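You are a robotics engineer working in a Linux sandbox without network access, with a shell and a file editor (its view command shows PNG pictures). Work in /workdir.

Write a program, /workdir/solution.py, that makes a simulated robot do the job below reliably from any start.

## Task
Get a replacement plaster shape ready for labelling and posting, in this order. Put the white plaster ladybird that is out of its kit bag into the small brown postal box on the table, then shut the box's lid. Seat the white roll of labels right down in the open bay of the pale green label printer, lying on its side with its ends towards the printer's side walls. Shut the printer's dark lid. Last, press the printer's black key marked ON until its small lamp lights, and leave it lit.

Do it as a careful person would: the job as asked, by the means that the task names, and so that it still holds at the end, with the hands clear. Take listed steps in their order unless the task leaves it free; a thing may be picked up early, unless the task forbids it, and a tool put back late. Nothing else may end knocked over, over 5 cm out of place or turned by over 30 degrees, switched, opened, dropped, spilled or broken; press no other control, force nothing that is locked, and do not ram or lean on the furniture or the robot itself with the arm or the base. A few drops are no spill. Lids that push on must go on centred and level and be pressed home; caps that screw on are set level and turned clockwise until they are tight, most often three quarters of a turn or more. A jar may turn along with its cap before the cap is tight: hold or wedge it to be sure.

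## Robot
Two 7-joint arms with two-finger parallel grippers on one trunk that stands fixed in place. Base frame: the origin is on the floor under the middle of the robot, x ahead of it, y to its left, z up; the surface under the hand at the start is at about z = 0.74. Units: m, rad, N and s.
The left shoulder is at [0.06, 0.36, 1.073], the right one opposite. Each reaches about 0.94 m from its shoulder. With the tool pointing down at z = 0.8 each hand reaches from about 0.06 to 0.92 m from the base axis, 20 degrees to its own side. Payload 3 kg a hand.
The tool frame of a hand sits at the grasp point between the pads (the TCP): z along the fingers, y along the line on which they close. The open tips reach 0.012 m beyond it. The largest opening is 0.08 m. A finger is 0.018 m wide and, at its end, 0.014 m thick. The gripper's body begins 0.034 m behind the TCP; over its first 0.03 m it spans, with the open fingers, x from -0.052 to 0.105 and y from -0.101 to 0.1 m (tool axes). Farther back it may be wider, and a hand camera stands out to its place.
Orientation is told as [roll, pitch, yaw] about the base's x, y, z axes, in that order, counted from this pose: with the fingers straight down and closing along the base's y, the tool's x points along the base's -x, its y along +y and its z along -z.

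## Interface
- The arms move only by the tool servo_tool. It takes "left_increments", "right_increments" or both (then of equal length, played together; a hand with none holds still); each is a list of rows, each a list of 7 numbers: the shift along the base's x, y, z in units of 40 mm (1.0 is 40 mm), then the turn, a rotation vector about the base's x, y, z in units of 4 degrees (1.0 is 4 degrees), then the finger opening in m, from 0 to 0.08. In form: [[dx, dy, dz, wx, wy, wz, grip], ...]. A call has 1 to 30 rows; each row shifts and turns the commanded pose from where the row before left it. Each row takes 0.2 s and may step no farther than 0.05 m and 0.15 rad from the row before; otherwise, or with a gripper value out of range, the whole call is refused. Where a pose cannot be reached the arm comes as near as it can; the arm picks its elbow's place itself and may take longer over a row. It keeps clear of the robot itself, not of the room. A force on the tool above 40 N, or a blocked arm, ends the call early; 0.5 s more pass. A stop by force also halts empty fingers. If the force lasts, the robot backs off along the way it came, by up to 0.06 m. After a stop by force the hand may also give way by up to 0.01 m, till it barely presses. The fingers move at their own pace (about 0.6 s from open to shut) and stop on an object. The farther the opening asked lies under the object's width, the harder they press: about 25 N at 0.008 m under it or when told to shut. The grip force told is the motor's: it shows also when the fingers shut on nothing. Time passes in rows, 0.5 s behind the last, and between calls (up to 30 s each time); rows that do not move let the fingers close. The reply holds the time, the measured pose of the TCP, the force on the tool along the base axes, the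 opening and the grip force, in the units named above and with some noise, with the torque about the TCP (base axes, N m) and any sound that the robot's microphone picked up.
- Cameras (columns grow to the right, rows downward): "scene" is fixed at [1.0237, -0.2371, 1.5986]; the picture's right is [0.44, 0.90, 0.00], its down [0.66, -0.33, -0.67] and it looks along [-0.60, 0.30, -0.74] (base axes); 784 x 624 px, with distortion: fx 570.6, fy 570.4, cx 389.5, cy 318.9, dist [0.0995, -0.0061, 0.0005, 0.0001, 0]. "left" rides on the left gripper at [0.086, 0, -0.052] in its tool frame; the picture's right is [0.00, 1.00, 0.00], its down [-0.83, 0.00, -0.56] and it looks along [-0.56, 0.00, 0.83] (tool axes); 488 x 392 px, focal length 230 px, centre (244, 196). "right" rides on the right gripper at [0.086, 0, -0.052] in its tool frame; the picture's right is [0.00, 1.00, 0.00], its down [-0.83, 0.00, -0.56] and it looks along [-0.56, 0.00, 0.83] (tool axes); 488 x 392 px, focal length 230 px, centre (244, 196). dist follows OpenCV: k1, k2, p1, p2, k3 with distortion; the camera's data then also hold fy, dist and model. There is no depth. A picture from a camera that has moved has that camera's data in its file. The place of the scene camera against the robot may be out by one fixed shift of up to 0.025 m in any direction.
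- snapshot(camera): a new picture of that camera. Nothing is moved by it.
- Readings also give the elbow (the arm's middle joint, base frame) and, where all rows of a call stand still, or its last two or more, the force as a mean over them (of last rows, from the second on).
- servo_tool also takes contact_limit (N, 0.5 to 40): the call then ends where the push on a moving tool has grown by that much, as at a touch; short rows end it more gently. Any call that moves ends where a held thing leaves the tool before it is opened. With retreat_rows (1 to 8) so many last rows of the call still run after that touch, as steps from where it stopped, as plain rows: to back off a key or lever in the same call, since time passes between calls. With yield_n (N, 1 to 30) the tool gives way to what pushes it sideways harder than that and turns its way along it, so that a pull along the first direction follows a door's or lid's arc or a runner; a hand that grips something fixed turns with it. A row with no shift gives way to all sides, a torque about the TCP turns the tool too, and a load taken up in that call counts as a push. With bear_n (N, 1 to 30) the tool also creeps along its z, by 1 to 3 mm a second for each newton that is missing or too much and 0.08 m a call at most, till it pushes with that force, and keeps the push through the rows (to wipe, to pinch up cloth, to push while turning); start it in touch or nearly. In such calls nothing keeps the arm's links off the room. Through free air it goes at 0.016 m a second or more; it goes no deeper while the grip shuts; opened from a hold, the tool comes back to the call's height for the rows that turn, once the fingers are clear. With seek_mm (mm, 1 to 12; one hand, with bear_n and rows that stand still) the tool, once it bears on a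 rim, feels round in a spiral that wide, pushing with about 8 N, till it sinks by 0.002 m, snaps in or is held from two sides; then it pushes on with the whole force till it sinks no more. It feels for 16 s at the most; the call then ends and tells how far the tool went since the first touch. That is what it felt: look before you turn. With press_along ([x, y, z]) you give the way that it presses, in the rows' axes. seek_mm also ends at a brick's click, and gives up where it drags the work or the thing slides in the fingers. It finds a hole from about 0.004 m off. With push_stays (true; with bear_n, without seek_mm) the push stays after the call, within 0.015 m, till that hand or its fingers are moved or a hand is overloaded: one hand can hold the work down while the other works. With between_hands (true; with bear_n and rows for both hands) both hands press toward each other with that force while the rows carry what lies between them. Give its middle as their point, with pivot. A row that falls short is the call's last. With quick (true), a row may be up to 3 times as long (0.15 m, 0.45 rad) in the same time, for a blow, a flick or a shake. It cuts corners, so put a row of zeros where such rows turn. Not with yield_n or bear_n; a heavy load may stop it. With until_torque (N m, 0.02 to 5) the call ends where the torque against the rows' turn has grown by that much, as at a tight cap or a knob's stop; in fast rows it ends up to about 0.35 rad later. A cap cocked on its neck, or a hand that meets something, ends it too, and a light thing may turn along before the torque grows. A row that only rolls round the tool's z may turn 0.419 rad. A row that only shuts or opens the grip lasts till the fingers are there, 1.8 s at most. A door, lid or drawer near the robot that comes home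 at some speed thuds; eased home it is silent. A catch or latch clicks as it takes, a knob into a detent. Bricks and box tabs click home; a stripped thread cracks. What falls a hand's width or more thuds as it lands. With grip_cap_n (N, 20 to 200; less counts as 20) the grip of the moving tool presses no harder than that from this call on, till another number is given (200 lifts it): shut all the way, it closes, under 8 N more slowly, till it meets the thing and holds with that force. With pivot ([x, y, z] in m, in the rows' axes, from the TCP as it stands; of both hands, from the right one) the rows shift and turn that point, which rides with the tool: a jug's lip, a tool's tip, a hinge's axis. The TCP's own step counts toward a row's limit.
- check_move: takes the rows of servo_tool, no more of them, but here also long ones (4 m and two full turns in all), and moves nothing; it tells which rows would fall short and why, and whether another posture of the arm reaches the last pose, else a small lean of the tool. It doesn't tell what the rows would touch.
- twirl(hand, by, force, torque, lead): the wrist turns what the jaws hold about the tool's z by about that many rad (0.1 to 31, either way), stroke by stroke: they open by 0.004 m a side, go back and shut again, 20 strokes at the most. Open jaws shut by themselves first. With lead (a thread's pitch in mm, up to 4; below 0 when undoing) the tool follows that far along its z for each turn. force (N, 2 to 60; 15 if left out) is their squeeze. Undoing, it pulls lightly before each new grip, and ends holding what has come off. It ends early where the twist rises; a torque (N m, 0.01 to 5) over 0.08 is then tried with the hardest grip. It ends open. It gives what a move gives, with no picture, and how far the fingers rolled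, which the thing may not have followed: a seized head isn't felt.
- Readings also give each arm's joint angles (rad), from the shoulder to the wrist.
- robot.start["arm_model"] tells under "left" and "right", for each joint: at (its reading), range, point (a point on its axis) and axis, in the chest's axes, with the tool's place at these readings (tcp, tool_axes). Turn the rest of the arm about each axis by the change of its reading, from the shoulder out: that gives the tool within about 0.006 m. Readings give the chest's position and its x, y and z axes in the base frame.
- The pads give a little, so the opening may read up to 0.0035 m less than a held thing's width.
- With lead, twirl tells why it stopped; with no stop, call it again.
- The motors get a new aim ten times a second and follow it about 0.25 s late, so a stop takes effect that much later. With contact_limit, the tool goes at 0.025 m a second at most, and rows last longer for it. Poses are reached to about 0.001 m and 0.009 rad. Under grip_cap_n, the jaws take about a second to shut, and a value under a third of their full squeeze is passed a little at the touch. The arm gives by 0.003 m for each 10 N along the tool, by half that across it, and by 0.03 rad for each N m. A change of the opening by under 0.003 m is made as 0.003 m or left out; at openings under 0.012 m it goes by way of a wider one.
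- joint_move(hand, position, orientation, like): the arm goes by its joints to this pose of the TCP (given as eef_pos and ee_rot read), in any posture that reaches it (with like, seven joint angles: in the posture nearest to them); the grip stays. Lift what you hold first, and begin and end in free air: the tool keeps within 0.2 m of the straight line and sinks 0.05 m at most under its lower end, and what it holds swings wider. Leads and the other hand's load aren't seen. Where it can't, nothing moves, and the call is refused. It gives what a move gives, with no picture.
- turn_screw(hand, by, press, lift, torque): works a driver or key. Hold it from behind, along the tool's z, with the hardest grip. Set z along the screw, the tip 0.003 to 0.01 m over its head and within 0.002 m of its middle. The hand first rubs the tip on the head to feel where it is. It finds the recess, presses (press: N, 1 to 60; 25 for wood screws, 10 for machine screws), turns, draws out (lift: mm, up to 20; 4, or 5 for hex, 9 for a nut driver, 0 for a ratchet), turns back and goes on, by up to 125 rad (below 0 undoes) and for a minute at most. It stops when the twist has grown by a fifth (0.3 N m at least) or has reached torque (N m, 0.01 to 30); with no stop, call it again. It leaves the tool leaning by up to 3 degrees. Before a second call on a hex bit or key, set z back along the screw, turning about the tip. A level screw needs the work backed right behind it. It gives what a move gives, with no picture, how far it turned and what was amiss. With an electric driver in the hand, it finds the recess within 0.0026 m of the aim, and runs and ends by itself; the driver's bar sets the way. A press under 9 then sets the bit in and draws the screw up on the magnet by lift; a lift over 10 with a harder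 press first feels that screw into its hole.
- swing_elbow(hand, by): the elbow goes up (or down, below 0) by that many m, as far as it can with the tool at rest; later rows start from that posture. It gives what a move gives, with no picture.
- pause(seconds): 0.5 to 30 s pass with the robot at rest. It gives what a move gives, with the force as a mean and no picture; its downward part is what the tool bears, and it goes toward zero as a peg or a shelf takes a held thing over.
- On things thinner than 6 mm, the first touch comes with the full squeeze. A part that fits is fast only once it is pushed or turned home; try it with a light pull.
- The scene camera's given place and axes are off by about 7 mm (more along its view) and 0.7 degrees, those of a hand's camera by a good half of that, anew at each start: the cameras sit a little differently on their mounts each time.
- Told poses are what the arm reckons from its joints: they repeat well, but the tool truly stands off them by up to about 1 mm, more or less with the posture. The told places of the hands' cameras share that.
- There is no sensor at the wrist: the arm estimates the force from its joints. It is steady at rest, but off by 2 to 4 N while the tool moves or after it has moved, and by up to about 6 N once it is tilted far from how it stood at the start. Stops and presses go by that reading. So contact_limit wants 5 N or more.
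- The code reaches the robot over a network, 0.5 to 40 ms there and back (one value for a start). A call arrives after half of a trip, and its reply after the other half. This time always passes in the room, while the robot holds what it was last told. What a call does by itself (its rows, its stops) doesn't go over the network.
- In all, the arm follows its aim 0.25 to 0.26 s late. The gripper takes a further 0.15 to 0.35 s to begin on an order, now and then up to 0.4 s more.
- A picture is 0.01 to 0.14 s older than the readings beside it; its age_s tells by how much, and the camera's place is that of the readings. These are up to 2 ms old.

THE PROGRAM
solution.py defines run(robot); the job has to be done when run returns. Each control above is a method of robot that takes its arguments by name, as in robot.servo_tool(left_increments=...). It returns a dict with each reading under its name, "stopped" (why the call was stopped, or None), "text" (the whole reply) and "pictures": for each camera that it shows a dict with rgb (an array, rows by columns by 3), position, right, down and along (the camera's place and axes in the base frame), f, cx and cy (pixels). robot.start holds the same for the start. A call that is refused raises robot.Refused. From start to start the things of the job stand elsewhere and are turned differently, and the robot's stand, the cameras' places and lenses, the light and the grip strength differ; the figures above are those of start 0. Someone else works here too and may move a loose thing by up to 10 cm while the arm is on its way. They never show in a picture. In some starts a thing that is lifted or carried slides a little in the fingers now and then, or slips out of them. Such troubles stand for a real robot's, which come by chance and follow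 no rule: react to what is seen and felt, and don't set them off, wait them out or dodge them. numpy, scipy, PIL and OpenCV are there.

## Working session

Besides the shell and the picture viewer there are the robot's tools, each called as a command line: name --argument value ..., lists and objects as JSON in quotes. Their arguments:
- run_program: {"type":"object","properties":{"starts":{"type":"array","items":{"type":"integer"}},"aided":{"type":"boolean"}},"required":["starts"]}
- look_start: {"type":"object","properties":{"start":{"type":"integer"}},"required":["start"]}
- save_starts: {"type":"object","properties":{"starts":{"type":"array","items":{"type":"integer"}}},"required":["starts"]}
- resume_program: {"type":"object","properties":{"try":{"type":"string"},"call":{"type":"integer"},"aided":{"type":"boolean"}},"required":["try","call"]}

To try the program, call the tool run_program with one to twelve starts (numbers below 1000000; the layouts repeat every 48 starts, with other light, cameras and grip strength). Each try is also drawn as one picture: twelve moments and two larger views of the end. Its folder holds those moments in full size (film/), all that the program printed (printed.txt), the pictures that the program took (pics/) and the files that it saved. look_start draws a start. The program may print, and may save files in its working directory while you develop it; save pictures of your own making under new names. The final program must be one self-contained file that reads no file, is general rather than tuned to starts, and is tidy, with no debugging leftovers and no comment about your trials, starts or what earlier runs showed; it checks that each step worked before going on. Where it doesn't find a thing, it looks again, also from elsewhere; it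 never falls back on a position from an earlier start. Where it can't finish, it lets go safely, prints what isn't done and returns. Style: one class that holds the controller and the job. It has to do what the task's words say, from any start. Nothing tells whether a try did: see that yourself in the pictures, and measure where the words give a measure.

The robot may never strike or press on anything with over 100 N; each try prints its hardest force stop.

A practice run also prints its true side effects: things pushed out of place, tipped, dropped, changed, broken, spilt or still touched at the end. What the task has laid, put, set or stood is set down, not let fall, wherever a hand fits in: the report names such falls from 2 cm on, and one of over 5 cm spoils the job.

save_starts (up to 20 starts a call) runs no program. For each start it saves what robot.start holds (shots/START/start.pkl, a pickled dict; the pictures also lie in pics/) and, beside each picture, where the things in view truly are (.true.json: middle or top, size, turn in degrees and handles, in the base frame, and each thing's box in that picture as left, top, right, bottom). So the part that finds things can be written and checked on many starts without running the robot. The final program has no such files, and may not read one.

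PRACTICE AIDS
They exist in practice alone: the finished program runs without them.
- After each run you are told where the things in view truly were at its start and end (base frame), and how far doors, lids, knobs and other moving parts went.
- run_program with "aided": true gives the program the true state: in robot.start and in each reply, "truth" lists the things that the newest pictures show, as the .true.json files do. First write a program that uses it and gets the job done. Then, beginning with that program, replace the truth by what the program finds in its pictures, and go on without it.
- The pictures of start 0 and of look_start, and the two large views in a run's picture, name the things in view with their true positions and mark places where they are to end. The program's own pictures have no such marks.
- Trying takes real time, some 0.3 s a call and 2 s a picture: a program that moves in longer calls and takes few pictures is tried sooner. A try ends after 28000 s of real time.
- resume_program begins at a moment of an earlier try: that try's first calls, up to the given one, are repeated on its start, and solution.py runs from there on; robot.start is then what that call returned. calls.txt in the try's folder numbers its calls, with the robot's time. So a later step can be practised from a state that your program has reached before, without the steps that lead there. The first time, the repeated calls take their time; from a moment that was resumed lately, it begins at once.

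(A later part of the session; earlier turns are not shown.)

```bash
cd /workdir && cat part_vis.py
```

```text
# ------------------------------------------------------------------- vision
# A set of edges has one row for each sample: its point, its direction, and +1 or -1
# if the picture is brighter or darker on its left (0 if either may be).
EDGE_CONTRAST = 0.022
CELL = 0.003
COLOUR_AXES = np.array([[1 / 3, 1 / 3, 1 / 3], [0.7, 0, -0.7], [-0.6, 1.2, -0.6]], np.float32)


def edges_along(corners, brighter=0, spacing=0.005, closed=False):
    corners = np.array([*corners, corners[0]] if closed else corners, float)
    lengths = np.r_[0, np.cumsum(np.linalg.norm(np.diff(corners, axis=0), axis=1))]
    count = max(2, round(lengths[-1] / spacing))
    marks = (np.arange(count) + 0.5) / count * lengths[-1]
    piece = np.searchsorted(lengths, marks) - 1
    way = unit(corners[piece + 1] - corners[piece])
    return np.c_[corners[piece] + way * (marks - lengths[piece])[:, None], way, np.full(count, brighter)]


def oblong(x0, x1, y0, y1, z, brighter=0, spacing=0.006, rounded=0.002):
    corners = np.array([[x0, y0, z], [x1, y0, z], [x1, y1, z], [x0, y1, z]], float)
    sides = [(a, b, rounded * unit(b - a)) for a, b in zip(corners, np.roll(corners, -1, 0))]
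    return np.vstack([edges_along([a + cut, b - cut], brighter, spacing) for a, b, cut in sides])


def circle(centre, radius, brighter, spacing=0.002):
    return edges_along(centre + rings([(radius, radius)], [0], 96), brighter, spacing, closed=True)


def level_grid(half_width, y0, y1, z):
    return np.array(list(itertools.product(np.linspace(-half_width, half_width, 5), np.linspace(y0, y1, 5), [z])))


def moved(edges, axes, origin):
    return np.c_[edges[:, :3] @ axes.T + origin, edges[:, 3:6] @ axes.T, edges[:, 6]]


def pad_edges():
    """The outline of the black pads of the open fingers, in the axes of the hand's camera."""
    lines = [[(PAD, 0.0415, 0.0083), (PAD, 0.047, 0.0083)], [(PAD, 0.0485, 0.007), (PAD, 0.0485, -0.005)],
             [(0.007, 0.048, -0.006), (-0.006, 0.048, -0.006)], [(-PAD, 0.0465, -0.006), (-PAD, 0.041, -0.006)],
             [(-PAD, 0.0398, -0.005), (-PAD, 0.0398, -0.001)]]
    right = np.vstack([edges_along(line, 1, 0.0007) for line in lines])
    edges = np.vstack([right, right * [1, -1, 1, 1, -1, 1, -1]])
    return moved(edges, CAMERA_AXES.T, -CAMERA_PLACE @ CAMERA_AXES)


PANEL = level_grid(0.016, -0.067, -0.039, RIM)
RIM_EDGES = {
    "box": oblong(-0.0785, 0.0785, -0.066, 0.066, 0.045),
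    "printer": np.vstack([circle(ON_KEY, KEY_RADIUS, -1), circle(GO_KEY, KEY_RADIUS, -1),
                          oblong(-0.044, 0.044, -0.033, 0.032, RIM, -1),
                          oblong(-0.0515, 0.0515, -0.0725, 0.0395, RIM, 0, 0.008, 0.005)]),
}
BODY_EDGES = {
    "box": np.vstack([RIM_EDGES["box"], oblong(-0.0795, 0.0795, -0.067, 0.067, 0.002, 0, 0.012)]),
    "printer": np.vstack([RIM_EDGES["printer"], edges_along(
        [(-0.021, -0.078, 0.022), (-0.021, -0.123, 0.022), (0.021, -0.123, 0.022), (0.021, -0.078, 0.022)], 0, 0.007)]),
}
LID_EDGES = {
    "box": edges_along([(-0.0795, -0.01, 0), (-0.0795, -0.136, 0), (0.0795, -0.136, 0), (0.0795, -0.01, 0)], 0, 0.008),
    "printer": edges_along([(-0.051, -0.005, 0.0025), (-0.051, -0.072, 0.0025), (0.051, -0.072, 0.0025),
                            (0.051, -0.005, 0.0025)], 0, 0.006),
}
# At first a thing is looked for by its outline in a level plane, in each turn in which that differs.
PLANES = {"box": 0.045, "printer": RIM, "roll": ROLL_RADIUS, "ladybird": 0.005}
TURNS = {"box": np.arange(0, 180, 5) * DEG, "printer": np.arange(0, 360, 6) * DEG,
         "roll": np.arange(0, 180, 10) * DEG, "ladybird": np.zeros(1)}
GUESSES = {"box": 4, "printer": 4, "roll": 16, "ladybird": 16}
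SEEN, SURE = 0.5, 0.75    # scores of a sighting
LIT = -0.15    # the least glow of the lit lamp
TILE = 0.12
TILES = list(itertools.product((0.39, 0.62, 0.85), (-0.46, -0.23, 0, 0.23, 0.46)))


def slopes(image):
    return [cv2.Sobel(image, -1, dx, 1 - dx, scale=1 / 8) for dx in (1, 0)]


def picture_of(rgb, lens, eye, axes, blockers=()):
    """A picture with its camera's data.  Its shades are the logarithms of brightness, redness and greenness."""
    shades = cv2.GaussianBlur(np.log(np.asarray(rgb, np.float32) + 12) @ COLOUR_AXES.T, (0, 0), 0.7)
    return SimpleNamespace(lens=lens, eye=eye, axes=axes, blockers=blockers, shades=shades, slopes=slopes(shades))


def project(picture, points):
    local = (points - picture.eye) @ picture.axes
    return local[..., :2] / np.maximum(local[..., 2:], 0.01) * picture.lens[0] + picture.lens[1:]


def pixels_per_metre(picture, edges):
    return picture.lens[0] / np.linalg.norm(edges[:, :3] - picture.eye, axis=1)


def shows(picture, points, solids=()):
    """Which points lie in the picture and are hidden neither by the hand nor by the solids."""
    pixels = project(picture, points)
    shown = ((pixels > 3) & (pixels < np.array(picture.shades.shape[1::-1]) - 4)).all(1)
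    for parts, margin in ((picture.blockers, 0.002), (solids, -0.0016)):
        shown[shown] = ~hidden(points[shown], picture.eye, parts, margin)
    return shown


def sample(image, pixels):
    grid = pixels.reshape(-1, pixels.shape[-2], 2).astype(np.float32)
    values = cv2.remap(image, grid, None, cv2.INTER_LINEAR, borderMode=cv2.BORDER_REPLICATE)
    return values.reshape(*pixels.shape[:-1], -1)


def shades_at(picture, points, solids=()):
    """The shades of those of the points that the picture shows."""
    return sample(picture.shades, project(picture, points))[shows(picture, points, solids)]


def trace(picture, edges):
    """The edges' pixels and the directions to their left."""
    pixels = project(picture, edges[:, :3])
    way = unit(project(picture, edges[:, :3] + 1e-4 * edges[:, 3:6]) - pixels)
    return pixels, way[:, ::-1] * [1, -1]


def contrast(picture, pixels, left, brighter):
    """How steeply the picture changes across the edges, at pixels of the shape (any, edges, 2)."""
    dx, dy = (sample(slope, pixels) for slope in picture.slopes)
    across, along = dx * left[:, :1] + dy * left[:, 1:], dx * left[:, 1:] - dy * left[:, :1]
    across[..., 0] *= np.where(across[..., 0] * brighter < 0, 0.25, 1)
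    return np.maximum(np.linalg.norm(across, axis=-1) - np.linalg.norm(along, axis=-1), 0)


def support(picture, edges, solids=()):
    """From 0 to 1, how clearly the picture shows the edges at just their places; those out of sight count a little."""
    count, edges = len(edges), edges[shows(picture, edges[:, :3], solids)]
    if not len(edges):
        return 0.0
    pixels, left = trace(picture, edges)
    steps = np.arange(-4, 5)[:, None] * np.maximum(0.0009 * pixels_per_metre(picture, edges), 1)
    steep = contrast(picture, pixels + steps[..., None] * left, left, edges[:, 6])
    peak = np.maximum(steep[3:6].max(0) - 0.5 * np.maximum(steep[0], steep[-1]), 0)
    return np.sum(peak ** 2 / (peak ** 2 + (EDGE_CONTRAST / 2) ** 2)) / (0.8 * len(edges) + 0.2 * count)


def fit(picture, model, values, spreads, ranges):
    """Adjust the values until the model's edges lie on the picture's, looking for these within each range in turn.

    model(values) picks the edges in view and returns the function that places them by the values.
    """
    values = start = np.array(values, float)
    for reach in ranges:
        place = model(values)
        edges = place(values)
        if len(edges) < 10:
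            break
        pixels, left = trace(picture, edges)
        scale = np.maximum(reach * pixels_per_metre(picture, edges), 2)
        steps = np.linspace(-1, 1, 33)[:, None]
        steep = contrast(picture, pixels + (steps * scale)[..., None] * left, left, edges[:, 6])
        best = steps[np.argmax(np.sqrt(steep) * (1 - 0.5 * steps ** 2), 0), 0]
        weights = steep ** 4 * (np.abs(steps - best) * scale < 1.2) + 1e-30
        offsets = (weights * steps).sum(0) / weights.sum(0) * scale
        clear = steep.max(0) ** 2 / (steep.max(0) ** 2 + EDGE_CONTRAST ** 2)
        rates = np.stack([((project(picture, place(values + nudge)[:, :3]) - pixels) * left).sum(1) * 1000
                          for nudge in np.diag(spreads) / 1000], 1)
        change = np.zeros(len(values))
        for _ in range(4):
            weighted = rates.T * clear / (1 + ((offsets - rates @ change) / (0.35 * scale)) ** 2)
            change = np.linalg.solve(weighted @ rates + np.eye(len(values)),
                                     weighted @ offsets + (start - values) / spreads)
        values = values + change * spreads
    return values


def mount_of(rgb, lens):
    """How a hand's camera really sits, from where it shows the pads: shift and turn in its own axes."""
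    picture, pads = picture_of(rgb, lens, np.zeros(3), np.eye(3)), pad_edges()
    line = np.arange(-0.011, 0.0111, 0.001)
    shifts = np.stack(np.meshgrid(line, line, np.arange(-0.016, 0.0161, 0.002)), -1).reshape(-1, 1, 3)
    steep = contrast(picture, project(picture, pads[:, :3] + shifts), trace(picture, pads)[1], pads[:, 6])
    shift = shifts[np.argmax(np.sqrt(steep).sum(1)), 0]
    return fit(picture, lambda _: lambda v: moved(pads, rotation(v[3:]), v[:3]), [*shift, 0, 0, 0],
               [0.004, 0.004, 0.006, 0.002, 0.002, 0.004], (0.0015, 0.001, 0.001))


def from_above(picture, centre, size, height, solids=()):
    """The picture laid onto a level square: its points, their shades and which of them it shows."""
    line = np.arange(-round(size / CELL), round(size / CELL) + 1) * CELL
    points = np.stack(np.meshgrid(centre[0] + line, centre[1] + line, [TABLE + height]), -1)[:, :, 0]
    shown = shows(picture, points.reshape(-1, 3), solids).reshape(points.shape[:2])
    blur = 0.35 * CELL * picture.lens[0] / (picture.eye[2] - TABLE - height)
    return points, sample(cv2.GaussianBlur(picture.shades, (0, 0), blur), project(picture, points)), shown


def silhouette(picture, kind, place, floor=0.0):
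    """The outline that the roll or the ladybird has for this camera, in the thing's own frame."""
    hull = HULLS[kind] + floor * UP
    pixels = project(picture, on_table(place, hull)).astype(np.float32)
    return edges_along(hull[cv2.convexHull(pixels, clockwise=True, returnPoints=False)[:, 0]], 1, 0.0025, closed=True)


def outline_in_plane(picture, kind, place):
    """A thing's outline as the camera sees it against its plane: places about its middle, directions, signs."""
    edges = RIM_EDGES[kind] if kind in RIM_EDGES else silhouette(picture, kind, place)
    rays = [on_table(place, edges[:, :3] + step * edges[:, 3:6]) - picture.eye for step in (0, 1e-4)]
    a, b = (ray[:, :2] * (TABLE + PLANES[kind] - picture.eye[2]) / ray[:, 2:] for ray in rays)
    return np.c_[a + picture.eye[:2] - place[:2], unit(b - a), edges[:, 6]]


def likely_places(picture, kind, centre, solids):
    """The places on a tile of the table at which the picture matches the thing's outline: rows of match, x, y, yaw."""
    outlines = [outline_in_plane(picture, kind, [*centre, yaw]) for yaw in TURNS[kind]]
    rim = int(min(max(np.abs(outline[:, :2]).max() for outline in outlines), 0.12) / CELL) + 1
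    points, shades, shown = from_above(picture, centre, TILE + rim * CELL, PLANES[kind], solids)
    if shown[rim:-rim, rim:-rim].mean() < 0.05:
        return np.zeros((0, 4))
    dx, dy = slopes(shades)
    gain = shown / ((dx ** 2 + dy ** 2).sum(-1) + EDGE_CONTRAST ** 2)
    layers = np.dstack([(dx ** 2 - dy ** 2).sum(-1) * gain, 2 * (dx * dy).sum(-1) * gain,
                        dx[..., 0] * np.sqrt(gain), dy[..., 0] * np.sqrt(gain)]).astype(np.float32)
    matches = []
    for x, y, u, v, brighter in (outline.T for outline in outlines):
        template = np.zeros((2 * rim + 1, 2 * rim + 1, 4), np.float32)
        cells = tuple(np.rint(np.array([y, x]) / CELL).clip(-rim, rim).astype(int) + rim)
        np.add.at(template, cells, np.c_[v * v - u * u, -2 * u * v, -0.6 * v * brighter, 0.6 * u * brighter] / len(x))
        matches.append(cv2.matchTemplate(layers, template, cv2.TM_CCORR))
    best, turns = np.max(matches, 0), TURNS[kind][np.argmax(matches, 0)]
    peaks = (best == cv2.dilate(best, np.ones((7, 7)))) & (best > 0.1)
    return np.dstack([best, points[rim:-rim, rim:-rim, :2], turns])[peaks]


def lid_edges(kind, angle):
    return moved(LID_EDGES[kind], lid_axes(angle), LIDS[kind].hinge)


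def own_edges(picture, kind, place, lid, floor):
    """The thing's edges that it does not itself hide from the camera, in its own frame."""
    if kind in HULLS:
        return silhouette(picture, kind, place, floor)
    edges = np.vstack([BODY_EDGES[kind], lid_edges(kind, lid)])
    return edges[~hidden(on_table(place, edges[:, :3]), picture.eye, solids_of(kind, place, lid), -0.0016)]


def ramp(value, bad, good):
    return np.clip(np.nan_to_num((value - bad) / (good - bad)), 0, 1)


def looks(picture, points, solids):
    """The middle shades at the points in view, and the share of them that lie on sharp edges."""
    pixels = project(picture, points[shows(picture, points, solids)])
    if len(pixels) < 5:
        return np.full(4, np.nan)
    steep = np.sqrt(sum((sample(slope, pixels) ** 2).sum(-1) for slope in picture.slopes))
    return np.r_[np.median(sample(picture.shades, pixels), 0), np.mean(steep > 2.5 * EDGE_CONTRAST)]


def likeness(picture, kind, place, edges, solids):
    """From 0 to 1, how well the colours at a place suit the thing."""
    if kind == "box":
        _, red, _, _ = looks(picture, on_table(place, level_grid(0.065, -0.055, 0.055, 0.045)), solids)
        return ramp(red, 0.12, 0.25)
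    if kind == "printer":
        _, red, green, _ = looks(picture, on_table(place, PANEL), solids)
        return ramp(red, 0.35, 0.2) * ramp(green, -0.02, 0.03)
    outline = edges[:, :3]
    middle = outline.mean(0)
    light, red, green, busy = looks(picture, np.vstack([middle + (outline - middle) * k for k in (0.25, 0.5, 0.75)]),
                                    solids)
    outward = unit((outline - middle) * [1, 1, 0])
    around = looks(picture, np.vstack([outline + outward * k for k in (0.008, 0.014, 0.02)]), solids)
    white = ramp(abs(red - 0.04), 0.32, 0.16) * ramp(abs(green - 0.025), 0.1, 0.04)
    if kind == "roll":
        return white * ramp(busy, 0.6, 0.28) * ramp(light - around[0], -0.9, 0.05)
    return white * ramp(around[3], 0.4, 0.08) * ramp(light - around[0], -0.3, 0.05)


def sighting_of(picture, kind, place, lid, floor, solids):
    """Fit a thing to the picture from a guess at its place, and judge the fit from 0 to 1."""
    def model(guess):
        edges = own_edges(picture, kind, guess, lid, floor)
        edges = edges[shows(picture, on_table(guess, edges[:, :3]), solids)]
        return lambda values: moved(edges, turn(values[2]), origin_of(values))

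    place = fit(picture, model, place, [0.01, 0.01, 1e-3 if kind == "ladybird" else 0.15], (0.007, 0.004, 0.002, 0.002))
    edges = moved(own_edges(picture, kind, place, lid, floor), turn(place[2]), origin_of(place))
    score = support(picture, edges, solids) * likeness(picture, kind, place, edges, solids)
    return SimpleNamespace(place=place, score=score)


def lid_support(picture, kind, place, angle, solids):
    """From 0 to 1, how clearly the picture shows the lid standing open at this angle."""
    lid, solids = LIDS[kind], solids + solids_of(kind, place)
    edges, shut = (moved(lid_edges(kind, a), turn(place[2]), origin_of(place)) for a in (angle, 0))
    pixels, left = trace(picture, edges)
    hinge, hinge_left = trace(picture, moved(np.array([[*lid.hinge, 1, 0, 0, 0]]), turn(place[2]), origin_of(place)))
    apart = ((np.abs(((pixels - project(picture, shut[:, :3])) * left).sum(1)) > 3)
             & (np.abs((pixels - hinge) @ hinge_left[0]) > 5))
    edges = edges[apart & shows(picture, edges[:, :3], solids)]
    face = level_grid(LID_EDGES[kind][:, 0].max() - 0.005, 0.008 - lid.length, -0.015, lid.face)
    light, red, _ = shades_at(picture, on_table(place, face @ lid_axes(angle).T + lid.hinge), solids).T
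    if kind == "box":
        suits = ramp(red, 0.12, 0.25)
    else:
        suits = ramp(looks(picture, on_table(place, PANEL), ())[0] - light, 0.1, 0.35)
    return support(picture, edges) * len(edges) / (len(edges) + 4) * ramp(suits.sum() / max(len(suits), 1), 0.3, 0.8)


def lamp_glow(picture, place):
    """How much brighter than the panel the printer's lamp is; not a number if it is out of sight."""
    spot = on_table(place, LAMP + rings([(0.0004, 0.0004), (0.0012, 0.0012)], [0, 0], 6))
    around = on_table(place, LAMP + rings([(0.008, 0.008)], [0]))
    return looks(picture, spot, ())[0] - looks(picture, around, ())[0]


def bare_spots(pictures, marks, solids):
    """Places with bare table all round them.  The table is the plain stretch that lies about the marks."""
    bare = False
    for picture in pictures:
        points, shades, shown = from_above(picture, np.mean(TILES, 0), 0.45, 0.0, solids)
        steep = np.sqrt(sum((slope ** 2).sum(-1) for slope in slopes(cv2.medianBlur(shades, 3))))
        plain = cv2.erode((shown & (steep < 1.5 * EDGE_CONTRAST)).astype(np.uint8), np.ones((3, 3)))
        count, stretches = cv2.connectedComponents(plain, connectivity=4)
        distance = np.min([np.linalg.norm(points[..., :2] - mark, axis=-1) for mark in marks], 0)
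        votes = np.bincount(stretches[(distance < 0.08) & (plain > 0)], minlength=count)
        bare = bare | (distance < 0.045) | (stretches == np.argmax(votes)) & (votes.max() > 200)
    bare = cv2.morphologyEx(bare.astype(np.uint8), cv2.MORPH_CLOSE, np.ones((3, 3)))
    room = cv2.distanceTransform(np.pad(bare, 1), cv2.DIST_L2, 5)[1:-1, 1:-1] * CELL
    return points[::8, ::8, :2][room[::8, ::8] > 0.05]
```

```bash
cd /workdir && sed -n 1,420p part_job.py
```

```text
class Job:
    """Controls the two arms and does the job."""

    def __init__(self, robot):
        self.robot = robot
        self.reading = robot.start
        self.grip = {hand: float(np.clip(robot.start[hand + "_width"], 0, OPEN)) for hand in HANDS}
        self.active = "left"
        self.places = {}
        self.lids = {kind: lid.open for kind, lid in LIDS.items()}
        self.heard = ""
        self.overview = []
        self.free_spots = []
        self.held = None
        self.pad_views = {hand: [] for hand in HANDS}
        self.mounts = {hand: np.zeros(6) for hand in HANDS}

    # ------------------------------------------------------------- moving
    def pose(self, hand):
        position = np.array(self.reading[hand + "_eef_pos"])
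        axes = Rotation.from_euler("xyz", self.reading[hand + "_ee_rot"]).as_matrix() @ FINGERS_DOWN
        bearing = position - SHOULDER[hand]
        last_joint = self.reading[hand + "_joint angles"][6] * (1 if hand == "left" else -1)
        return tool_pose(position, axes, np.arctan2(bearing[1], bearing[0]) + last_joint)

    def width(self, hand):
        return self.reading[hand + "_width"]

    def rows(self, hand, poses):
        rows = []
        for a, b in zip(poses, poses[1:]):
            swing = Rotation.from_matrix(tool_axes(b) @ tool_axes(a).T).as_rotvec()
            rows.append([*((b[:3] - a[:3]) / 0.04).tolist(), *(swing / DEG / 4).tolist(), self.grip[hand]])
        return rows

    def play(self, hand, rows, **options):
        """Play the rows; returns why they were stopped, or None."""
        for first in range(0, len(rows), 30):
            self.reading = self.robot.servo_tool(**{hand + "_increments": rows[first:first + 30]}, **options)
            self.heard += str(self.reading.get("heard", ""))
            if self.reading["stopped"]:
                return self.reading["stopped"]
        return None

    def move(self, hand, poses, step=FREE, **options):
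        """Move along straight lines through the poses; returns why the move was stopped, or None."""
        start = self.pose(hand)
        path = between([start, *poses], step, 0.13 if step >= FREE else 0.09)
        return self.play(hand, self.rows(hand, [start, *path]), **options)

    def arrived(self, hand, pose, tolerance=0.004):
        error = self.pose(hand) - pose
        return np.linalg.norm(error[:3]) < tolerance and np.linalg.norm([wrap(error[3]), *error[4:]]) < 0.05

    def set_grip(self, hand, opening):
        self.grip[hand] = opening
        self.play(hand, [[0, 0, 0, 0, 0, 0, opening]])

    def touch(self, hand, pose, beyond, force):
        """Creep down through the pose until something is met; returns the tool's height above the pose."""
        if not self.move(hand, [raised(pose, 0.005)], NEAR, contact_limit=force):
            self.move(hand, [raised(pose, -beyond)], CREEP, contact_limit=force)
        return self.pose(hand)[2] - pose[2]

    def park(self, hand):
        if not self.arrived(hand, REST[hand], 0.02):
            self.travel(hand, REST[hand])

    def use(self, hand, opening):
        """Get the other arm out of this one's way, and set the opening that the fingers take as they move."""
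        self.park(HANDS[1 - HANDS.index(hand)])
        self.active, self.grip[hand] = hand, opening

    def travel(self, hand, goal):
        """Go up, across above everything and down to the goal; says whether the tool got there."""
        start = self.pose(hand)
        load = self.held if self.held and self.held.hand == hand else None
        points = self.obstacles(without=load and load.kind)
        solids = PALM + fingers(OPEN if load else self.grip[hand]) + ([load.solid] if load else [])
        hang = load.hang if load else TIP
        for height in TABLE + hang + np.arange(0.05, 0.27, 0.015):
            up, over = (raised(pose, max(0, height - pose[2])) for pose in (start, goal))
            if all(clearance(hand, pose, solids, points) > 0.018 for pose in between([up, over], 0.015, 0.15)[:-1]):
                break
        path = [pose for pose, last in zip((up, over, goal), (start, up, over)) if np.abs(pose - last).max() > 1e-3]
        stopped = self.move(hand, path or [goal], LOADED if load else FREE)
        if not stopped and not self.arrived(hand, goal):
            self.move(hand, [goal], LOADED)
        return not stopped and self.arrived(hand, goal, 0.01)

    # ----------------------------------------------------------- planning
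    def solids(self, kind, with_lid=True):
        """Where the parts of the box or the printer are."""
        return solids_of(kind, self.places[kind], self.lids[kind] if with_lid else None)

    def obstacles(self, without=None):
        """Points on the things that are known to stand on the table."""
        points = [np.zeros((0, 3))]
        for kind, place in self.places.items():
            if kind != without:
                points.append(surface(self.solids(kind), 0.009) if kind in BODIES else on_table(place, HULLS[kind]))
        return np.vstack(points)

    def options(self, hands, position, axes, cost, **more):
        """An option for each way in which one of the hands can take a pose."""
        out = []
        for hand in hands:
            if np.linalg.norm(position - 0.207 * axes[:, 2] - SHOULDER[hand]) > WRIST_REACH + 0.088:
                continue
            for pose in with_turns(hand, position, axes):
                _, _, reach, twist = arm_shape(hand, pose)
                if reach < WRIST_REACH:
                    effort = np.linalg.norm(pose[4:]) / (10 * DEG) + 0.25 * abs(twist) + 0.6 * (hand != self.active)
                    out.append(SimpleNamespace(hand=hand, pose=pose, cost=cost + effort, **more))
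        return out

    @staticmethod
    def strain(hand, poses, solids, points, wanted=0.02):
        """The cost of stretching the arm and of passing near things in these poses; inf if it cannot be done."""
        shapes = [arm_shape(hand, pose) for pose in poses]
        reach = max(shape[2] for shape in shapes)
        low, high = WRIST_TURN[hand]
        if reach > WRIST_REACH or not all(low - 0.1 < shape[3] < high + 0.1 for shape in shapes):
            return np.inf
        gap = wanted
        for pose in poses:
            lowest = pose[2] + (PALM_CORNERS @ tool_axes(pose)[2]).min()
            gap = min(gap, lowest - TABLE, clearance(hand, pose, solids, points))
            if gap < 0.003:
                return np.inf
        return 40 * max(0, reach - 0.675) + 8 * (1 - gap / wanted) ** 2

    @staticmethod
    def way_in(pose, back):
        """The poses passed on the way down to a pose, the last stretch along the fingers."""
        hover = backed(pose, back)
        return [pose, backed(pose, back / 2), hover] + [raised(hover, h) for h in (0.03, 0.06, 0.09)]

    def plan_view(self, point, height, hands=HANDS, twists=(0, -0.6, 0.6, -1.2, 1.2, -1.8, 1.8)):
        """A pose from which a hand's camera has the point in clear view."""
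        points = self.obstacles()
        walls = [part for kind in BODIES if kind in self.places for part in self.solids(kind)]
        marks = point + rings([(0.012, 0.012)], [0.003], 6)
        options = []
        for hand, twist, pull in itertools.product(hands, twists, (0, 0.04, 0.08, 0.12, 0.16, 0.2)):
            outward = unit((point - SHOULDER[hand]) * [1, 1, 0])
            position = (point - pull * outward) * [1, 1, 0] + (TABLE + height) * UP
            axes = nodded(np.arctan2(outward[1], outward[0]) + twist, 0)
            options += self.options([hand], position, axes, 15 * pull)

        def extra_cost(option):
            axes = tool_axes(option.pose)
            eye = option.pose[:3] + axes @ CAMERA_PLACE
            x, y, z = (point - eye) @ axes @ CAMERA_AXES
            if abs(x) > 0.7 * z or not -0.6 * z < y < 0.25 * z:
                return np.inf
            cover = hidden(marks, eye, walls, 0.0).mean()
            return 6 * cover + self.strain(option.hand, [option.pose], PALM + fingers(OPEN), points)

        return cheapest(options, extra_cost)

    def ladybird_grasps(self):
        place = self.places["ladybird"]
        pad = surface([cuboid(-PAD, PAD, 0, 0, -0.006, TIP)], 0.001)
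        options = []
        for yaw, nod in itertools.product(np.arange(0, 360, 10) * DEG, [*degrees(0, 7, 14, 20), *DEG * np.r_[27, 34, 40]]):
            axes = nodded(yaw, nod)
            spread = pad @ axes.T
            lowest = spread[:, 2].min()
            middle = spread[spread[:, 2] < lowest + 0.007].mean(0)
            position = origin_of(place) - [middle[0], middle[1], lowest - 0.0015]
            options += self.options(HANDS, position, axes, 0, opening=0.056, size=(0.030, 0.039))
        return options

    def roll_end_grasps(self, hands=HANDS):
        """Grasps by the upper edge of the two ends, so that the roll hangs far below the fingertips."""
        place = self.places["roll"]
        options = []
        for side, nod in itertools.product(degrees(90), degrees(0, 8, 16, 24, 32, 40)):
            axes = nodded(place[2] + side, nod)
            position = origin_of(place) + ROLL_RADIUS * UP - ROLL_DEPTH * axes[:, 2]
            options += self.options(hands, position, axes, 0, opening=OPEN, size=(0.059, 0.067))
        return options

    def roll_moving_grasps(self):
        """Any grasp across the roll or by its ends that is good enough for moving it on the table."""
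        place = self.places["roll"]
        tips = surface(fingers(OPEN), 1.0)
        nods = [*degrees(0, 12, 24), *DEG * np.r_[34, 42, 48]]
        across = itertools.product((0, np.pi), degrees(0, 14, 28), nods, degrees(0, 10, 18), (0, 0.01, 0.018))
        by_ends = itertools.product(degrees(90), degrees(0, 8), nods, degrees(0, 8), [None])
        options = []
        for side, skew, nod, cant, slide in itertools.chain(across, by_ends):
            axes = nodded(place[2] + side + skew, nod, cant)
            cost = (abs(skew) + abs(cant) / 2) / (10 * DEG)
            middle = origin_of(place) + ROLL_RADIUS * UP
            if slide is None:
                options += self.options(HANDS, middle - 0.022 * axes[:, 2], axes, 2 * cost, opening=OPEN,
                                        size=(0.059, 0.072))
            elif slide + 0.028 * abs(skew) < 0.023:
                along = turn(place[2])[:, 0]
                position = middle - 0.006 * axes[:, 2] - slide * np.sign(along @ axes[:, 2]) * along
                if position[2] + (tips @ axes[2]).min() > TABLE + 0.002:
                    options += self.options(HANDS, position, axes, cost + 80 * slide, opening=OPEN, size=(0.042, 0.07))
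        return options

    def plan_grasp(self, kind, options):
        points = self.obstacles(without=kind)
        own = on_table(self.places[kind], HULLS[kind])

        def extra_cost(option):
            if clearance(option.hand, option.pose, PALM, own) < 0.002:
                return np.inf
            return self.strain(option.hand, self.way_in(option.pose, HOVER), PALM + fingers(option.opening), points)

        return cheapest(options, extra_cost)

    def plan_into_box(self):
        """Where the fingers let the ladybird go, just above the floor."""
        place, hand, nod = self.places["box"], self.held.hand, np.arcsin(tool_axes(self.held.pose)[2, 0])
        points = self.obstacles(without="ladybird")
        points = points[points[:, 2] > TABLE + BOX_FLOOR + 0.002]
        options = []
        for yaw, tilt, y in itertools.product(np.arange(0, 360, 15) * DEG, np.array([0, 6, -6, 11, -11]) * DEG,
                                              (-0.008, -0.022, 0.006)):
            axes = nodded(place[2] + yaw, tilt)
            position = on_table(place, [0, y, BOX_FLOOR + 0.003]) - TIP * axes[:, 2]
            options += self.options([hand], position, axes, 20 * abs(y + 0.008) + abs(tilt - nod) / (8 * DEG))
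        return cheapest(options, lambda o: self.strain(
            hand, [raised(o.pose, h) for h in np.arange(0, 0.16, 0.02)], PALM + fingers(0.052), points, 0.012))

    def plan_into_bay(self, hand):
        """Where the fingertips rest on the side walls with the roll hanging in the bay."""
        place = self.places["printer"]
        points = self.obstacles(without="roll")
        options = []
        for side, tilt, cant in itertools.product((90, -90), np.array([4, 8, 12, 16, 20, 25, 30, 35]) * DEG,
                                                  degrees(0, 3, 6, 9, 12, 15)):
            axes = nodded(place[2] + side * DEG, -np.sign(side) * tilt, cant)
            lowest = (surface(fingers(ROLL_LENGTH), 1.0) @ axes[2]).min()
            position = on_table(place, [0, -0.003, 0]) - ROLL_DEPTH * axes[:, 2]
            position[2] = TABLE + RIM - lowest
            options += self.options([hand], position, axes, abs(cant) / (2 * DEG))
        return cheapest(options, lambda o: self.strain(
            o.hand, [raised(o.pose, h) for h in np.arange(0, 0.13, 0.015)], PALM, points, 0.012))

    def lid_sweep(self, kind, axes, side):
        """Tool positions that push the lid shut from behind with closed fingers, or None if the hand is in the way."""
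        lid, place = LIDS[kind], self.places[kind]
        own = turn(place[2]).T @ axes
        tips = surface(fingers(0), 0.002) @ own.T
        positions = []
        for angle in np.linspace(self.lids[kind] + 0.011 / lid.push_radius, 0, 20):
            frame = lid_axes(angle)
            local, pointing = tips @ frame, frame.T @ own[:, 2]
            position = np.array([side, -lid.push_radius, 0]) - TIP * pointing
            if pointing[2] > 0:
                overlap = (lid.length - lid.push_radius) * unit(pointing[1:])[0]
                position[1] = overlap - lid.length - local[:, 1].max()
            position[2] = lid.face - local[local[:, 1] + position[1] > -lid.length - 0.001, 2].min()
            position = frame @ position + lid.hinge
            if gap_to((surface(lid_solids(kind, angle), 0.008) - position) @ own, PALM).min() < 0.006:
                return None
            positions.append(on_table(place, position))
        return positions

    def plan_lid(self, kind):
        lid, place = LIDS[kind], self.places[kind]
        points = np.vstack([self.obstacles(without=kind), surface(self.solids(kind, with_lid=False), 0.009)])
        everything = self.obstacles()
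        edge = on_table(place, lid_axes(self.lids[kind]) @ [0, -lid.push_radius, 0] + lid.hinge)
        outer = turn(place[2]) @ lid_axes(self.lids[kind])[:, 2]
        leans = [np.zeros(3)] + [size * DEG * turn(way * DEG)[:, 0] for size in (10, 20, 28, 35, 42, 48)
                                 for way in range(0, 360, 30)]
        options = []
        for yaw, lean, side in itertools.product(np.arange(0, 360, 30) * DEG, leans, lid.push_sides):
            axes = rotation(lean) @ nodded(place[2] + yaw, 0)
            if axes[:, 2] @ outer < np.sin(68 * DEG):
                cost = abs(np.sin(2 * yaw)) + 0.3 * abs(np.cos(yaw)) + 30 * abs(side)
                options.append(SimpleNamespace(axes=axes, side=side, extra=cost,
                                               cost=cost + np.linalg.norm(lean) / (10 * DEG)))

        def extra_cost(option):
            if not self.options(HANDS, edge + turn(place[2])[:, 0] * option.side, option.axes, 0):
                return np.inf
            positions = self.lid_sweep(kind, option.axes, option.side)
            if positions is None:
                return np.inf

            def path_cost(way):
                way.poses = [np.array([*position, *way.pose[3:]]) for position in positions]
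                way_in = self.way_in(way.pose, 0.04)
                return (self.strain(way.hand, way.poses + [raised(way.poses[-1], 0.06)], PALM, points)
                        + self.strain(way.hand, way_in, PALM + fingers(0), everything, 0.006)
                        + self.strain(way.hand, way.poses[:-3], fingers(0), points, 0.006))

            option.way = cheapest(self.options(HANDS, positions[0], option.axes, option.extra), path_cost)
            return np.inf if option.way is None else option.way.total - option.cost

        best = cheapest(options, extra_cost)
        return best and best.way

    def plan_key(self):
        """A pose in which one corner of the closed fingertips rests on the ON key."""
        place = self.places["printer"]
        points = self.obstacles()
        corners = surface(fingers(0)[:2], 1.0)
        options = []
        for yaw, nod, cant in itertools.product(np.arange(0, 360, 15) * DEG, degrees(9, 18, 27, 36), degrees(7)):
            axes = nodded(place[2] + yaw, nod, cant)
            corner = corners[np.argmin(corners @ axes[2])]
            position = on_table(place, ON_KEY) - axes @ (corner * [0.8, 0.85, 1])
            if gap_to((on_table(place, [GO_KEY]) - position) @ axes, fingers(0))[0] > 0.025:
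                options += self.options(HANDS, position, axes, 0.5 * abs(wrap(yaw - 90 * DEG)))
        return cheapest(options, lambda o: self.strain(
            o.hand, [raised(o.pose, h) for h in np.arange(0, 0.1, 0.02)], PALM, points))

    def plan_roll_stand(self, grasp, next_grasp):
        """Where on the bare table to lay the roll so that next_grasp() finds an easy one."""
        old, printer = self.places["roll"], self.places["printer"]
        points = self.obstacles(without="roll")
        axes, offset = tool_axes(grasp.pose), grasp.pose[:3] - origin_of(old)
        options = []
        for spot in self.free_spots:
            if np.linalg.norm(points[:, :2] - spot, axis=1).min() < 0.07:
                continue
            for swing in np.arange(-180, 180, 20) * DEG:
                cost = 4 * np.linalg.norm(spot - old[:2]) + 4 * np.linalg.norm(spot - printer[:2]) + 0.2 * abs(swing)
                options += self.options([grasp.hand], origin_of(spot) + turn(swing) @ offset, turn(swing) @ axes,
                                        cost, place=np.array([*spot, old[2] + swing]))

        def extra_cost(option):
            cost = self.strain(grasp.hand, self.way_in(option.pose, HOVER), PALM + fingers(grasp.opening), points)
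            if not np.isfinite(cost):
                return cost
            self.places["roll"] = option.place
            following = next_grasp()
            self.places["roll"] = old
            return np.inf if following is None else cost + max(0, following.total - 1.5)

        return cheapest(options, extra_cost)

    # ------------------------------------------------------------- seeing
    def look(self, hand):
        """A new picture from a hand's camera, with the camera's place corrected by where it shows the pads."""
        return self.develop(hand, self.robot.snapshot(camera=hand)["pictures"][hand])

    def develop(self, hand, shot):
        lens = np.array([shot["f"], shot["cx"] - 0.5, shot["cy"] - 0.5])
        if self.width(hand) > OPEN - 0.001 and len(self.pad_views[hand]) < 5:
            self.pad_views[hand].append(shot["rgb"])
            self.mounts[hand] = mount_of(np.mean(self.pad_views[hand], 0), lens)
        shift, swing = self.mounts[hand].reshape(2, 3)
        axes = np.column_stack([shot["right"], shot["down"], shot["along"]]) @ rotation(-swing)
        pose = self.pose(hand)
        parts = PALM[:1] + fingers(self.width(hand)) + ([self.held.solid] if self.held else [])
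        return picture_of(shot["rgb"], lens, shot["position"] - axes @ shift, axes,
                          placed(parts, tool_axes(pose), pose[:3]))

    def holder_of(self, place):
        """The box or the printer, if the place lies in its hollow."""
        for kind, room in HOLLOWS.items():
            if kind in self.places:
                offset = (origin_of(place) - origin_of(self.places[kind])) @ turn(self.places[kind][2])
                if (np.abs(offset[:2]) < room.size).all():
                    return kind
        return None

    def solids_besides(self, kind):
        return [part for other in BODIES if other in self.places and other != kind for part in self.solids(other)]

    def find(self, kind, picture, near=None):
        """The best sighting of a thing in the picture, about a place or on the whole table; None if there is none."""
        solids = self.solids_besides(kind)
        tiles = TILES if near is None else [near[:2]]
        matches = np.vstack([likely_places(picture, kind, tile, solids) for tile in tiles])
        guesses = list(matches[np.argsort(-matches[:, 0])][:GUESSES[kind], 1:])
        if kind == "box":
            guesses += [guess + [0, 0, np.pi] for guess in guesses]
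        sightings = []
        for guess in guesses + ([] if near is None else [near]):
            holder = kind in HULLS and self.holder_of(guess)
            floor = HOLLOWS[holder].floor if holder else 0.0
            sighting = sighting_of(picture, kind, guess, self.lids.get(kind), floor, solids)
            if kind in HULLS and solids:
                core = on_table(sighting.place, 0.8 * HULLS[kind] + (floor + 0.003) * UP)
                sighting.score *= gap_to(core, solids).min() > 0
            if near is not None and place_change(kind, near, sighting.place) < 0.012:
                sighting.score *= 1.25
            sightings.append(sighting)
        return max((s for s in sightings if s.score > SEEN), key=lambda s: s.score, default=None)

    def gauge_lid(self, kind, picture):
        """If the picture clearly shows the lid open at another angle than was thought, note that."""
        place, solids = self.places[kind], self.solids_besides(kind)
        angles = np.arange(6 * DEG, LIDS[kind].open + 5 * DEG, 2 * DEG)
        scores = [lid_support(picture, kind, place, angle, solids) for angle in angles]
        if max(scores) > max(SEEN + 0.1, lid_support(picture, kind, place, self.lids[kind], solids) + 0.25):
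            self.lids[kind] = angles[np.argmax(scores)]

    def survey(self, shift=0.0):
        """Photograph the table from above with each hand's camera."""
        self.overview = []
        for hand in sorted(HANDS, key=lambda hand: hand == self.active):
            self.use(hand, OPEN)
            side = np.sign(SHOULDER[hand][1])
            for x in (0.44, 0.68):
                position = np.array([x, side * (0.13 + shift), 1.08])
                self.travel(hand, tool_pose(position, nodded(-0.2 * side, 18 * DEG)))
                self.overview.append(self.look(hand))

    def search(self, kind, anew=True):
        """Find a thing anywhere on the table, from more places until it is seen clearly."""
        sightings = []
        for attempt, shift in enumerate((0.0, 0.12, -0.1)):
            if attempt or anew:
                self.survey(shift)
            sightings += filter(None, (self.find(kind, picture) for picture in self.overview))
            if any(sighting.score > SURE for sighting in sightings):
```

```bash
cd /workdir && sed -n 420,700p part_job.py; cat dev.py; cat build.sh
```

```text
            if any(sighting.score > SURE for sighting in sightings):
                break
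        if not sightings:
            raise RuntimeError(f"the {kind} was not found")
        self.places[kind] = max(sightings, key=lambda sighting: sighting.score).place

    def inspect(self, kind):
        """Look at a thing from close by and note where it is; returns the picture."""
        for attempt in range(4):
            if attempt > 1:
                self.search(kind)
            target = on_table(self.places[kind], VIEW_POINTS[kind])
            view = attempt != 1 and self.plan_view(target, VIEW_HEIGHTS[kind]) or self.plan_view(target, 0.3)
            if view:
                self.use(view.hand, OPEN)
                self.travel(view.hand, view.pose)
                picture = self.watch(kind, view.hand)
                if picture:
                    return picture
        raise RuntimeError(f"the {kind} could not be seen from close by")

    def watch(self, kind, hand):
        """Measure a thing's place with the hand's camera until it is at rest; returns the picture if it was seen."""
        for _ in range(6):
            picture, before = self.look(hand), self.places[kind]
            sighting = self.find(kind, picture, before)
            if sighting is None:
                return None
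            self.places[kind] = sighting.place
            if place_change(kind, before, sighting.place) < 0.005:
                break
            self.reading = self.robot.pause(seconds=0.5)
        return picture

    def recheck(self, kind, hand, pose):
        """Look again before going in: the pose, corrected for what is seen, or None if the thing has been moved."""
        planned = self.places[kind]
        if not self.watch(kind, hand) and kind in HULLS:
            self.inspect(kind)
            return None
        place = self.places[kind]
        if place_change(kind, planned, place) > 0.008:
            return None
        swing = turn(0.0 if kind == "ladybird" else wrap(place[2] - planned[2], np.pi))
        return tool_pose(origin_of(place) + swing @ (pose[:3] - origin_of(planned)), swing @ tool_axes(pose), pose[3])

    # ----------------------------------------------------------- handling
    def pick(self, kind, plan):
        """Grasp a thing and lift it a little; says False if plan() finds no grasp."""
        for _ in range(8):
            grasp = plan()
            if grasp is None:
                return False
            hand = grasp.hand
            self.use(hand, grasp.opening)
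            if not self.travel(hand, backed(grasp.pose, HOVER)):
                self.inspect(kind)
                continue
            grasp.pose = self.recheck(kind, hand, grasp.pose)
            if grasp.pose is None:
                continue
            if self.close_on(kind, grasp):
                return True
            self.let_go(hand, grasp.opening)
            if not self.watch(kind, hand):
                self.inspect(kind)
        raise RuntimeError(f"the {kind} could not be picked up")

    def close_on(self, kind, grasp):
        """Go down round the thing, make sure that it is still there, grip and lift; says whether it is held."""
        hand, place = grasp.hand, self.places[kind]
        if self.move(hand, [backed(grasp.pose, 0.03), grasp.pose], NEAR, contact_limit=7):
            return False
        if not self.arrived(hand, grasp.pose, 0.0007):
            self.move(hand, [grasp.pose], CREEP)
        sighting = self.find(kind, self.look(hand), place)
        if sighting and np.linalg.norm(sighting.place[:2] - place[:2]) > 0.009:
            return False
        self.set_grip(hand, 0.0)
        grasp.kind, grasp.pose, self.held = kind, self.pose(hand), grasp
        points = (on_table(place, HULLS[kind]) - grasp.pose[:3]) @ tool_axes(grasp.pose)
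        grasp.solid, grasp.hang = cuboid(*np.c_[points.min(0), points.max(0)].ravel()), points[:, 2].max()
        if self.holds():
            self.move(hand, [raised(grasp.pose, 0.015)], NEAR)
        return self.holds()

    def holds(self):
        return bool(self.held) and self.held.size[0] < self.width(self.held.hand) < self.held.size[1]

    def still_held(self):
        """If the held thing has slipped out, note that it is to be looked for below the hand."""
        if self.held and not self.holds():
            grasp, self.held = self.held, None
            print(f"The {grasp.kind} slipped out of the fingers.")
            self.places[grasp.kind] = np.array([*self.pose(grasp.hand)[:2], self.places[grasp.kind][2]])
        return bool(self.held)

    def carry(self, goal):
        """Take the held thing to a pose; says whether it is still held."""
        for _ in range(3):
            if self.travel(self.held.hand, goal) or not self.holds():
                return self.still_held()
        raise RuntimeError(f"the hand is held up while it carries the {self.held.kind}")

    def let_go(self, hand, opening):
        self.set_grip(hand, opening)
        self.held = None
        self.move(hand, [backed(self.pose(hand), HOVER)], NEAR)

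    def lay_down(self, pose, place):
        """Set the held thing on the table."""
        grasp = self.held
        if self.carry(raised(pose, 0.015)):
            self.touch(grasp.hand, pose, 0.004, 6)
            self.let_go(grasp.hand, grasp.opening)
            self.places[grasp.kind] = place

    def set_into(self, holder, plan):
        """Lower the held thing into the box or the printer and let it go, or else lay it back where it lay."""
        grasp, hollow = self.held, HOLLOWS[holder]
        for _ in range(3):
            goal = plan()
            if goal is None:
                raise RuntimeError(f"the hand cannot reach into the {holder}")
            if not self.carry(raised(goal.pose, hollow.hover)):
                return
            pose = self.recheck(holder, grasp.hand, goal.pose)
            if pose is None:
                continue
            self.move(grasp.hand, [raised(pose, hollow.hover)], NEAR)
            height = self.touch(grasp.hand, pose, 0.005, 6)
            print("touch", holder, height)
            if not self.still_held():
                return
            if hollow.landing[0] < height < hollow.landing[1]:
                self.move(grasp.hand, [raised(pose, height + 0.001)], CREEP)
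                self.let_go(grasp.hand, hollow.opening)
                spot = pose[:2] if holder == "box" else self.places[holder][:2]
                self.places[grasp.kind] = np.array([*spot, self.places[holder][2]])
                return
            self.move(grasp.hand, [raised(pose, hollow.hover)], NEAR)
            break
        self.lay_down(grasp.pose, self.places[grasp.kind])
        self.inspect(holder)

    def move_roll(self, next_grasp):
        """Lay the roll elsewhere on the table, so that next_grasp() finds one."""
        if not self.pick("roll", lambda: self.plan_grasp("roll", self.roll_moving_grasps())):
            raise RuntimeError("no hand can grasp the roll where it lies")
        goal = self.plan_roll_stand(self.held, next_grasp)
        if goal is None:
            raise RuntimeError("there is no free place to lay the roll")
        self.lay_down(goal.pose, goal.place)

    # ------------------------------------------------------------ the job
    def find_things(self):
        self.survey()
        for kind in ("printer", "box", "roll", "ladybird"):
            self.search(kind, anew=False)
        marks = [self.places[kind][:2] for kind in HULLS]
        self.free_spots = bare_spots(self.overview, marks, self.solids_besides(None))
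        for kind in BODIES:
            self.gauge_lid(kind, self.inspect(kind))
        self.inspect("roll")

    def pack_ladybird(self):
        def plan():
            return self.plan_grasp("ladybird", self.ladybird_grasps())

        for _ in range(7):
            self.inspect("ladybird")
            if self.holder_of(self.places["ladybird"]) == "box":
                del self.places["ladybird"]
                return
            if self.pick("ladybird", plan):
                self.set_into("box", self.plan_into_box)
            else:
                self.inspect("roll")
                self.move_roll(plan)
                self.inspect("roll")
        raise RuntimeError("the ladybird is not in the box")

    def shut_lid(self, kind):
        for _ in range(6):
            self.gauge_lid(kind, self.inspect(kind))
            if self.lids[kind] == 0:
                return
            sweep = self.plan_lid(kind)
            if sweep is None:
                raise RuntimeError(f"no hand can get behind the lid of the {kind}")
            hand, poses, planned = sweep.hand, sweep.poses, self.places[kind]
            self.use(hand, 0.0)
            if not self.travel(hand, backed(poses[0], 0.04)):
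                continue
            sighting = self.find(kind, self.look(hand), planned)
            if sighting and sighting.score > SURE and place_change(kind, planned, sighting.place) > 0.012:
                self.places[kind] = sighting.place
                continue
            if not (self.move(hand, poses[:1], NEAR, contact_limit=7) or self.move(hand, poses[1:-3], NEAR)
                    or self.move(hand, poses[-3:-1], NEAR / 2)):
                height = self.touch(hand, poses[-1], 0.006, 10)
                print("touch lid", kind, height, self.heard)
                if height > -0.004:
                    self.lids[kind] = height / LIDS[kind].push_radius if height > 0.003 else 0.0
            self.move(hand, [backed(self.pose(hand), 0.05)], LOADED)
        raise RuntimeError(f"the lid of the {kind} is not shut")

    def load_roll(self):
        for _ in range(8):
            self.inspect("roll")
            if self.holder_of(self.places["roll"]) == "printer":
                if abs(wrap(self.places.pop("roll")[2] - self.places["printer"][2], np.pi)) > 25 * DEG:
                    raise RuntimeError("the roll lies askew in the bay")
                return
            ways = [way for way in (self.plan_into_bay(hand) for hand in HANDS) if way]
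            if not ways:
                raise RuntimeError("no hand reaches the printer's bay")
            hands = [way.hand for way in ways if way.total < min(other.total for other in ways) + 3]

            def plan():
                return self.plan_grasp("roll", self.roll_end_grasps(hands))

            if self.pick("roll", plan):
                self.set_into("printer", lambda: self.plan_into_bay(self.held.hand))
            else:
                self.move_roll(plan)
        raise RuntimeError("the roll is not in the bay")

    def switch_on(self):
        for force in (8, 8, 10, 12, 15):
            press = self.plan_key()
            if press is None:
                raise RuntimeError("no hand reaches the ON key")
            hand = press.hand
            self.use(hand, 0.0)
            arrived = self.travel(hand, raised(press.pose, 0.04))
            pose = self.recheck("printer", hand, press.pose) if arrived else None
            if pose is not None:
                self.move(hand, [raised(pose, 0.04)], NEAR)
                print("touch key", self.touch(hand, pose, 0.006, force), self.heard)
                self.move(hand, [raised(pose, 0.04)], NEAR)
            if lamp_glow(self.inspect("printer"), self.places["printer"]) > LIT:
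                return
        raise RuntimeError("the printer's lamp is not lit")

    def withdraw(self):
        """Put back what is still held, and take both hands clear."""
        try:
            if self.still_held():
                self.lay_down(self.held.pose, self.places[self.held.kind])
        except RuntimeError as trouble:
            print(f"Stopped: {trouble}.")
        for hand in HANDS:
            self.park(hand)

    def work(self):
        steps = [("find the things", self.find_things),
                 ("put the ladybird into the box", self.pack_ladybird),
                 ("shut the box", lambda: self.shut_lid("box")),
                 ("seat the roll in the printer", self.load_roll),
                 ("shut the printer", lambda: self.shut_lid("printer")),
                 ("switch the printer on", self.switch_on)]
        try:
            while steps:
                steps[0][1]()
                print("Done:", steps.pop(0)[0])
        except (RuntimeError, self.robot.Refused) as trouble:
            print(f"Stopped: {trouble}. Not done: {'; '.join(name for name, _ in steps)}.")
        self.withdraw()


def run(robot):
    Job(robot).work()
"""Development wrapper: logs pictures, sightings and stops. Truth (if given) is only used for the log."""
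import sys,pickle,time,os; sys.path[:0]=['/workdir','/workdir/tools']
from job import *; import job
from layouts import places
def table(tr):
    T={}
    for t in (tr.get('things',tr) if isinstance(tr,dict) else tr or []): T.setdefault(t['name']+('_site' if t['name']=='postal box' and 'top' in t else ''),t)
    return T
import builtins
np.set_printoptions(suppress=True,precision=3,linewidth=200)
def _print(*a):
    t=' '.join(('%.4f'%x if isinstance(x,float) else str(x)) for x in a); open('log.txt','a').write(t+'\n')
    if not t.startswith(('Done','touch','.')): builtins.print(t)
print=job.print=_print
def chain(depth=2):
    c=[]; f=sys._getframe(depth)
    while f and f.f_code.co_name!='work':
        if f.f_code.co_name[0]!='<' and f.f_code.co_filename.endswith('job.py'): c.append(f.f_code.co_name)
        f=f.f_back
    return c
class Logged(Job):
    n=0; known={}
    def play(s,hand,rows,**o):
        r=super().play(hand,rows,**o); c=chain()
        if r and not ('contact_limit' in o and 'as much as was asked' in r and 'touch' in c): print('  STOP t%.0f'%s.reading['time'],c[1:3],r[:110],np.round(s.pose(hand),3))
        return r
    def travel(s,hand,goal):
        r=super().travel(hand,goal)
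        if not r: print('  travel short t%.0f'%s.reading['time'],chain()[:2],hand,np.round(goal,3),np.round(s.pose(hand)-goal,3),s.reading[hand+'_joint angles'])
        return r
    def look(s,hand):
        o=s.robot.snapshot(camera=hand); d=dict(o['pictures'][hand]); T=table(o.get('truth')); s.known={**s.known,**T}
        p=s.develop(hand,d); p.n=s.n; p.T=T; s.n+=1
        p.rec=dict(pic={k:v for k,v in d.items() if k!='rgb'},png=cv2.imencode('.png',np.array(d['rgb']))[1],camera=hand,truth=T,known=s.known,chain=chain(),kinds=[],found={},
                 places=dict(s.places),lids=dict(s.lids),read={k:v for k,v in s.reading.items() if k.startswith(('left','right','time'))},held=s.held is not None,grip=dict(s.grip),eye=p.eye,axes=p.axes,blockers=p.blockers,spots=s.free_spots)
        pickle.dump(p.rec,open('p%03d.pkl'%p.n,'wb'))
        return p
    def find(s,kind,p,near=None):
        r=super().find(kind,p,near); t=places(p.T).get(kind); c=chain()
        p.rec['kinds'].append(kind); p.rec['found'][kind]=r and (r.place,r.score); p.rec.setdefault('before',{})[kind]=dict(s.places); pickle.dump(p.rec,open('p%03d.pkl'%p.n,'wb'))
        e=place_change(kind,t,r.place) if r and t is not None else 0; mv=place_change(kind,near,r.place) if r and near is not None else 0
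        loud=near is not None and (e>.006 or mv>.012 or not r and c[0] not in('close_on','shut_lid'))
        print('  find' if loud else '.find','p%d t%.0f'%(p.n,s.reading['time']),kind,'/'.join(c[:3]),'%.2f'%r.score if r else None,r.place if r else '','err %.1f moved %.0f'%(e*1000,mv*1000))
        return r
    def gauge_lid(s,kind,p):
        a=s.lids[kind]; super().gauge_lid(kind,p)
        if a!=s.lids[kind]: print('  lid p%d'%p.n,kind,a/DEG,'->',s.lids[kind]/DEG)
    def survey(s,shift=0.):
        if s.overview: print('  survey again',shift,chain()[:3])
        super().survey(shift)
    def move_roll(s,*a): print('  move_roll',s.places['roll']); super().move_roll(*a)
cd /workdir; cat part_geo.py part_vis.py part_job.py > job.py
```

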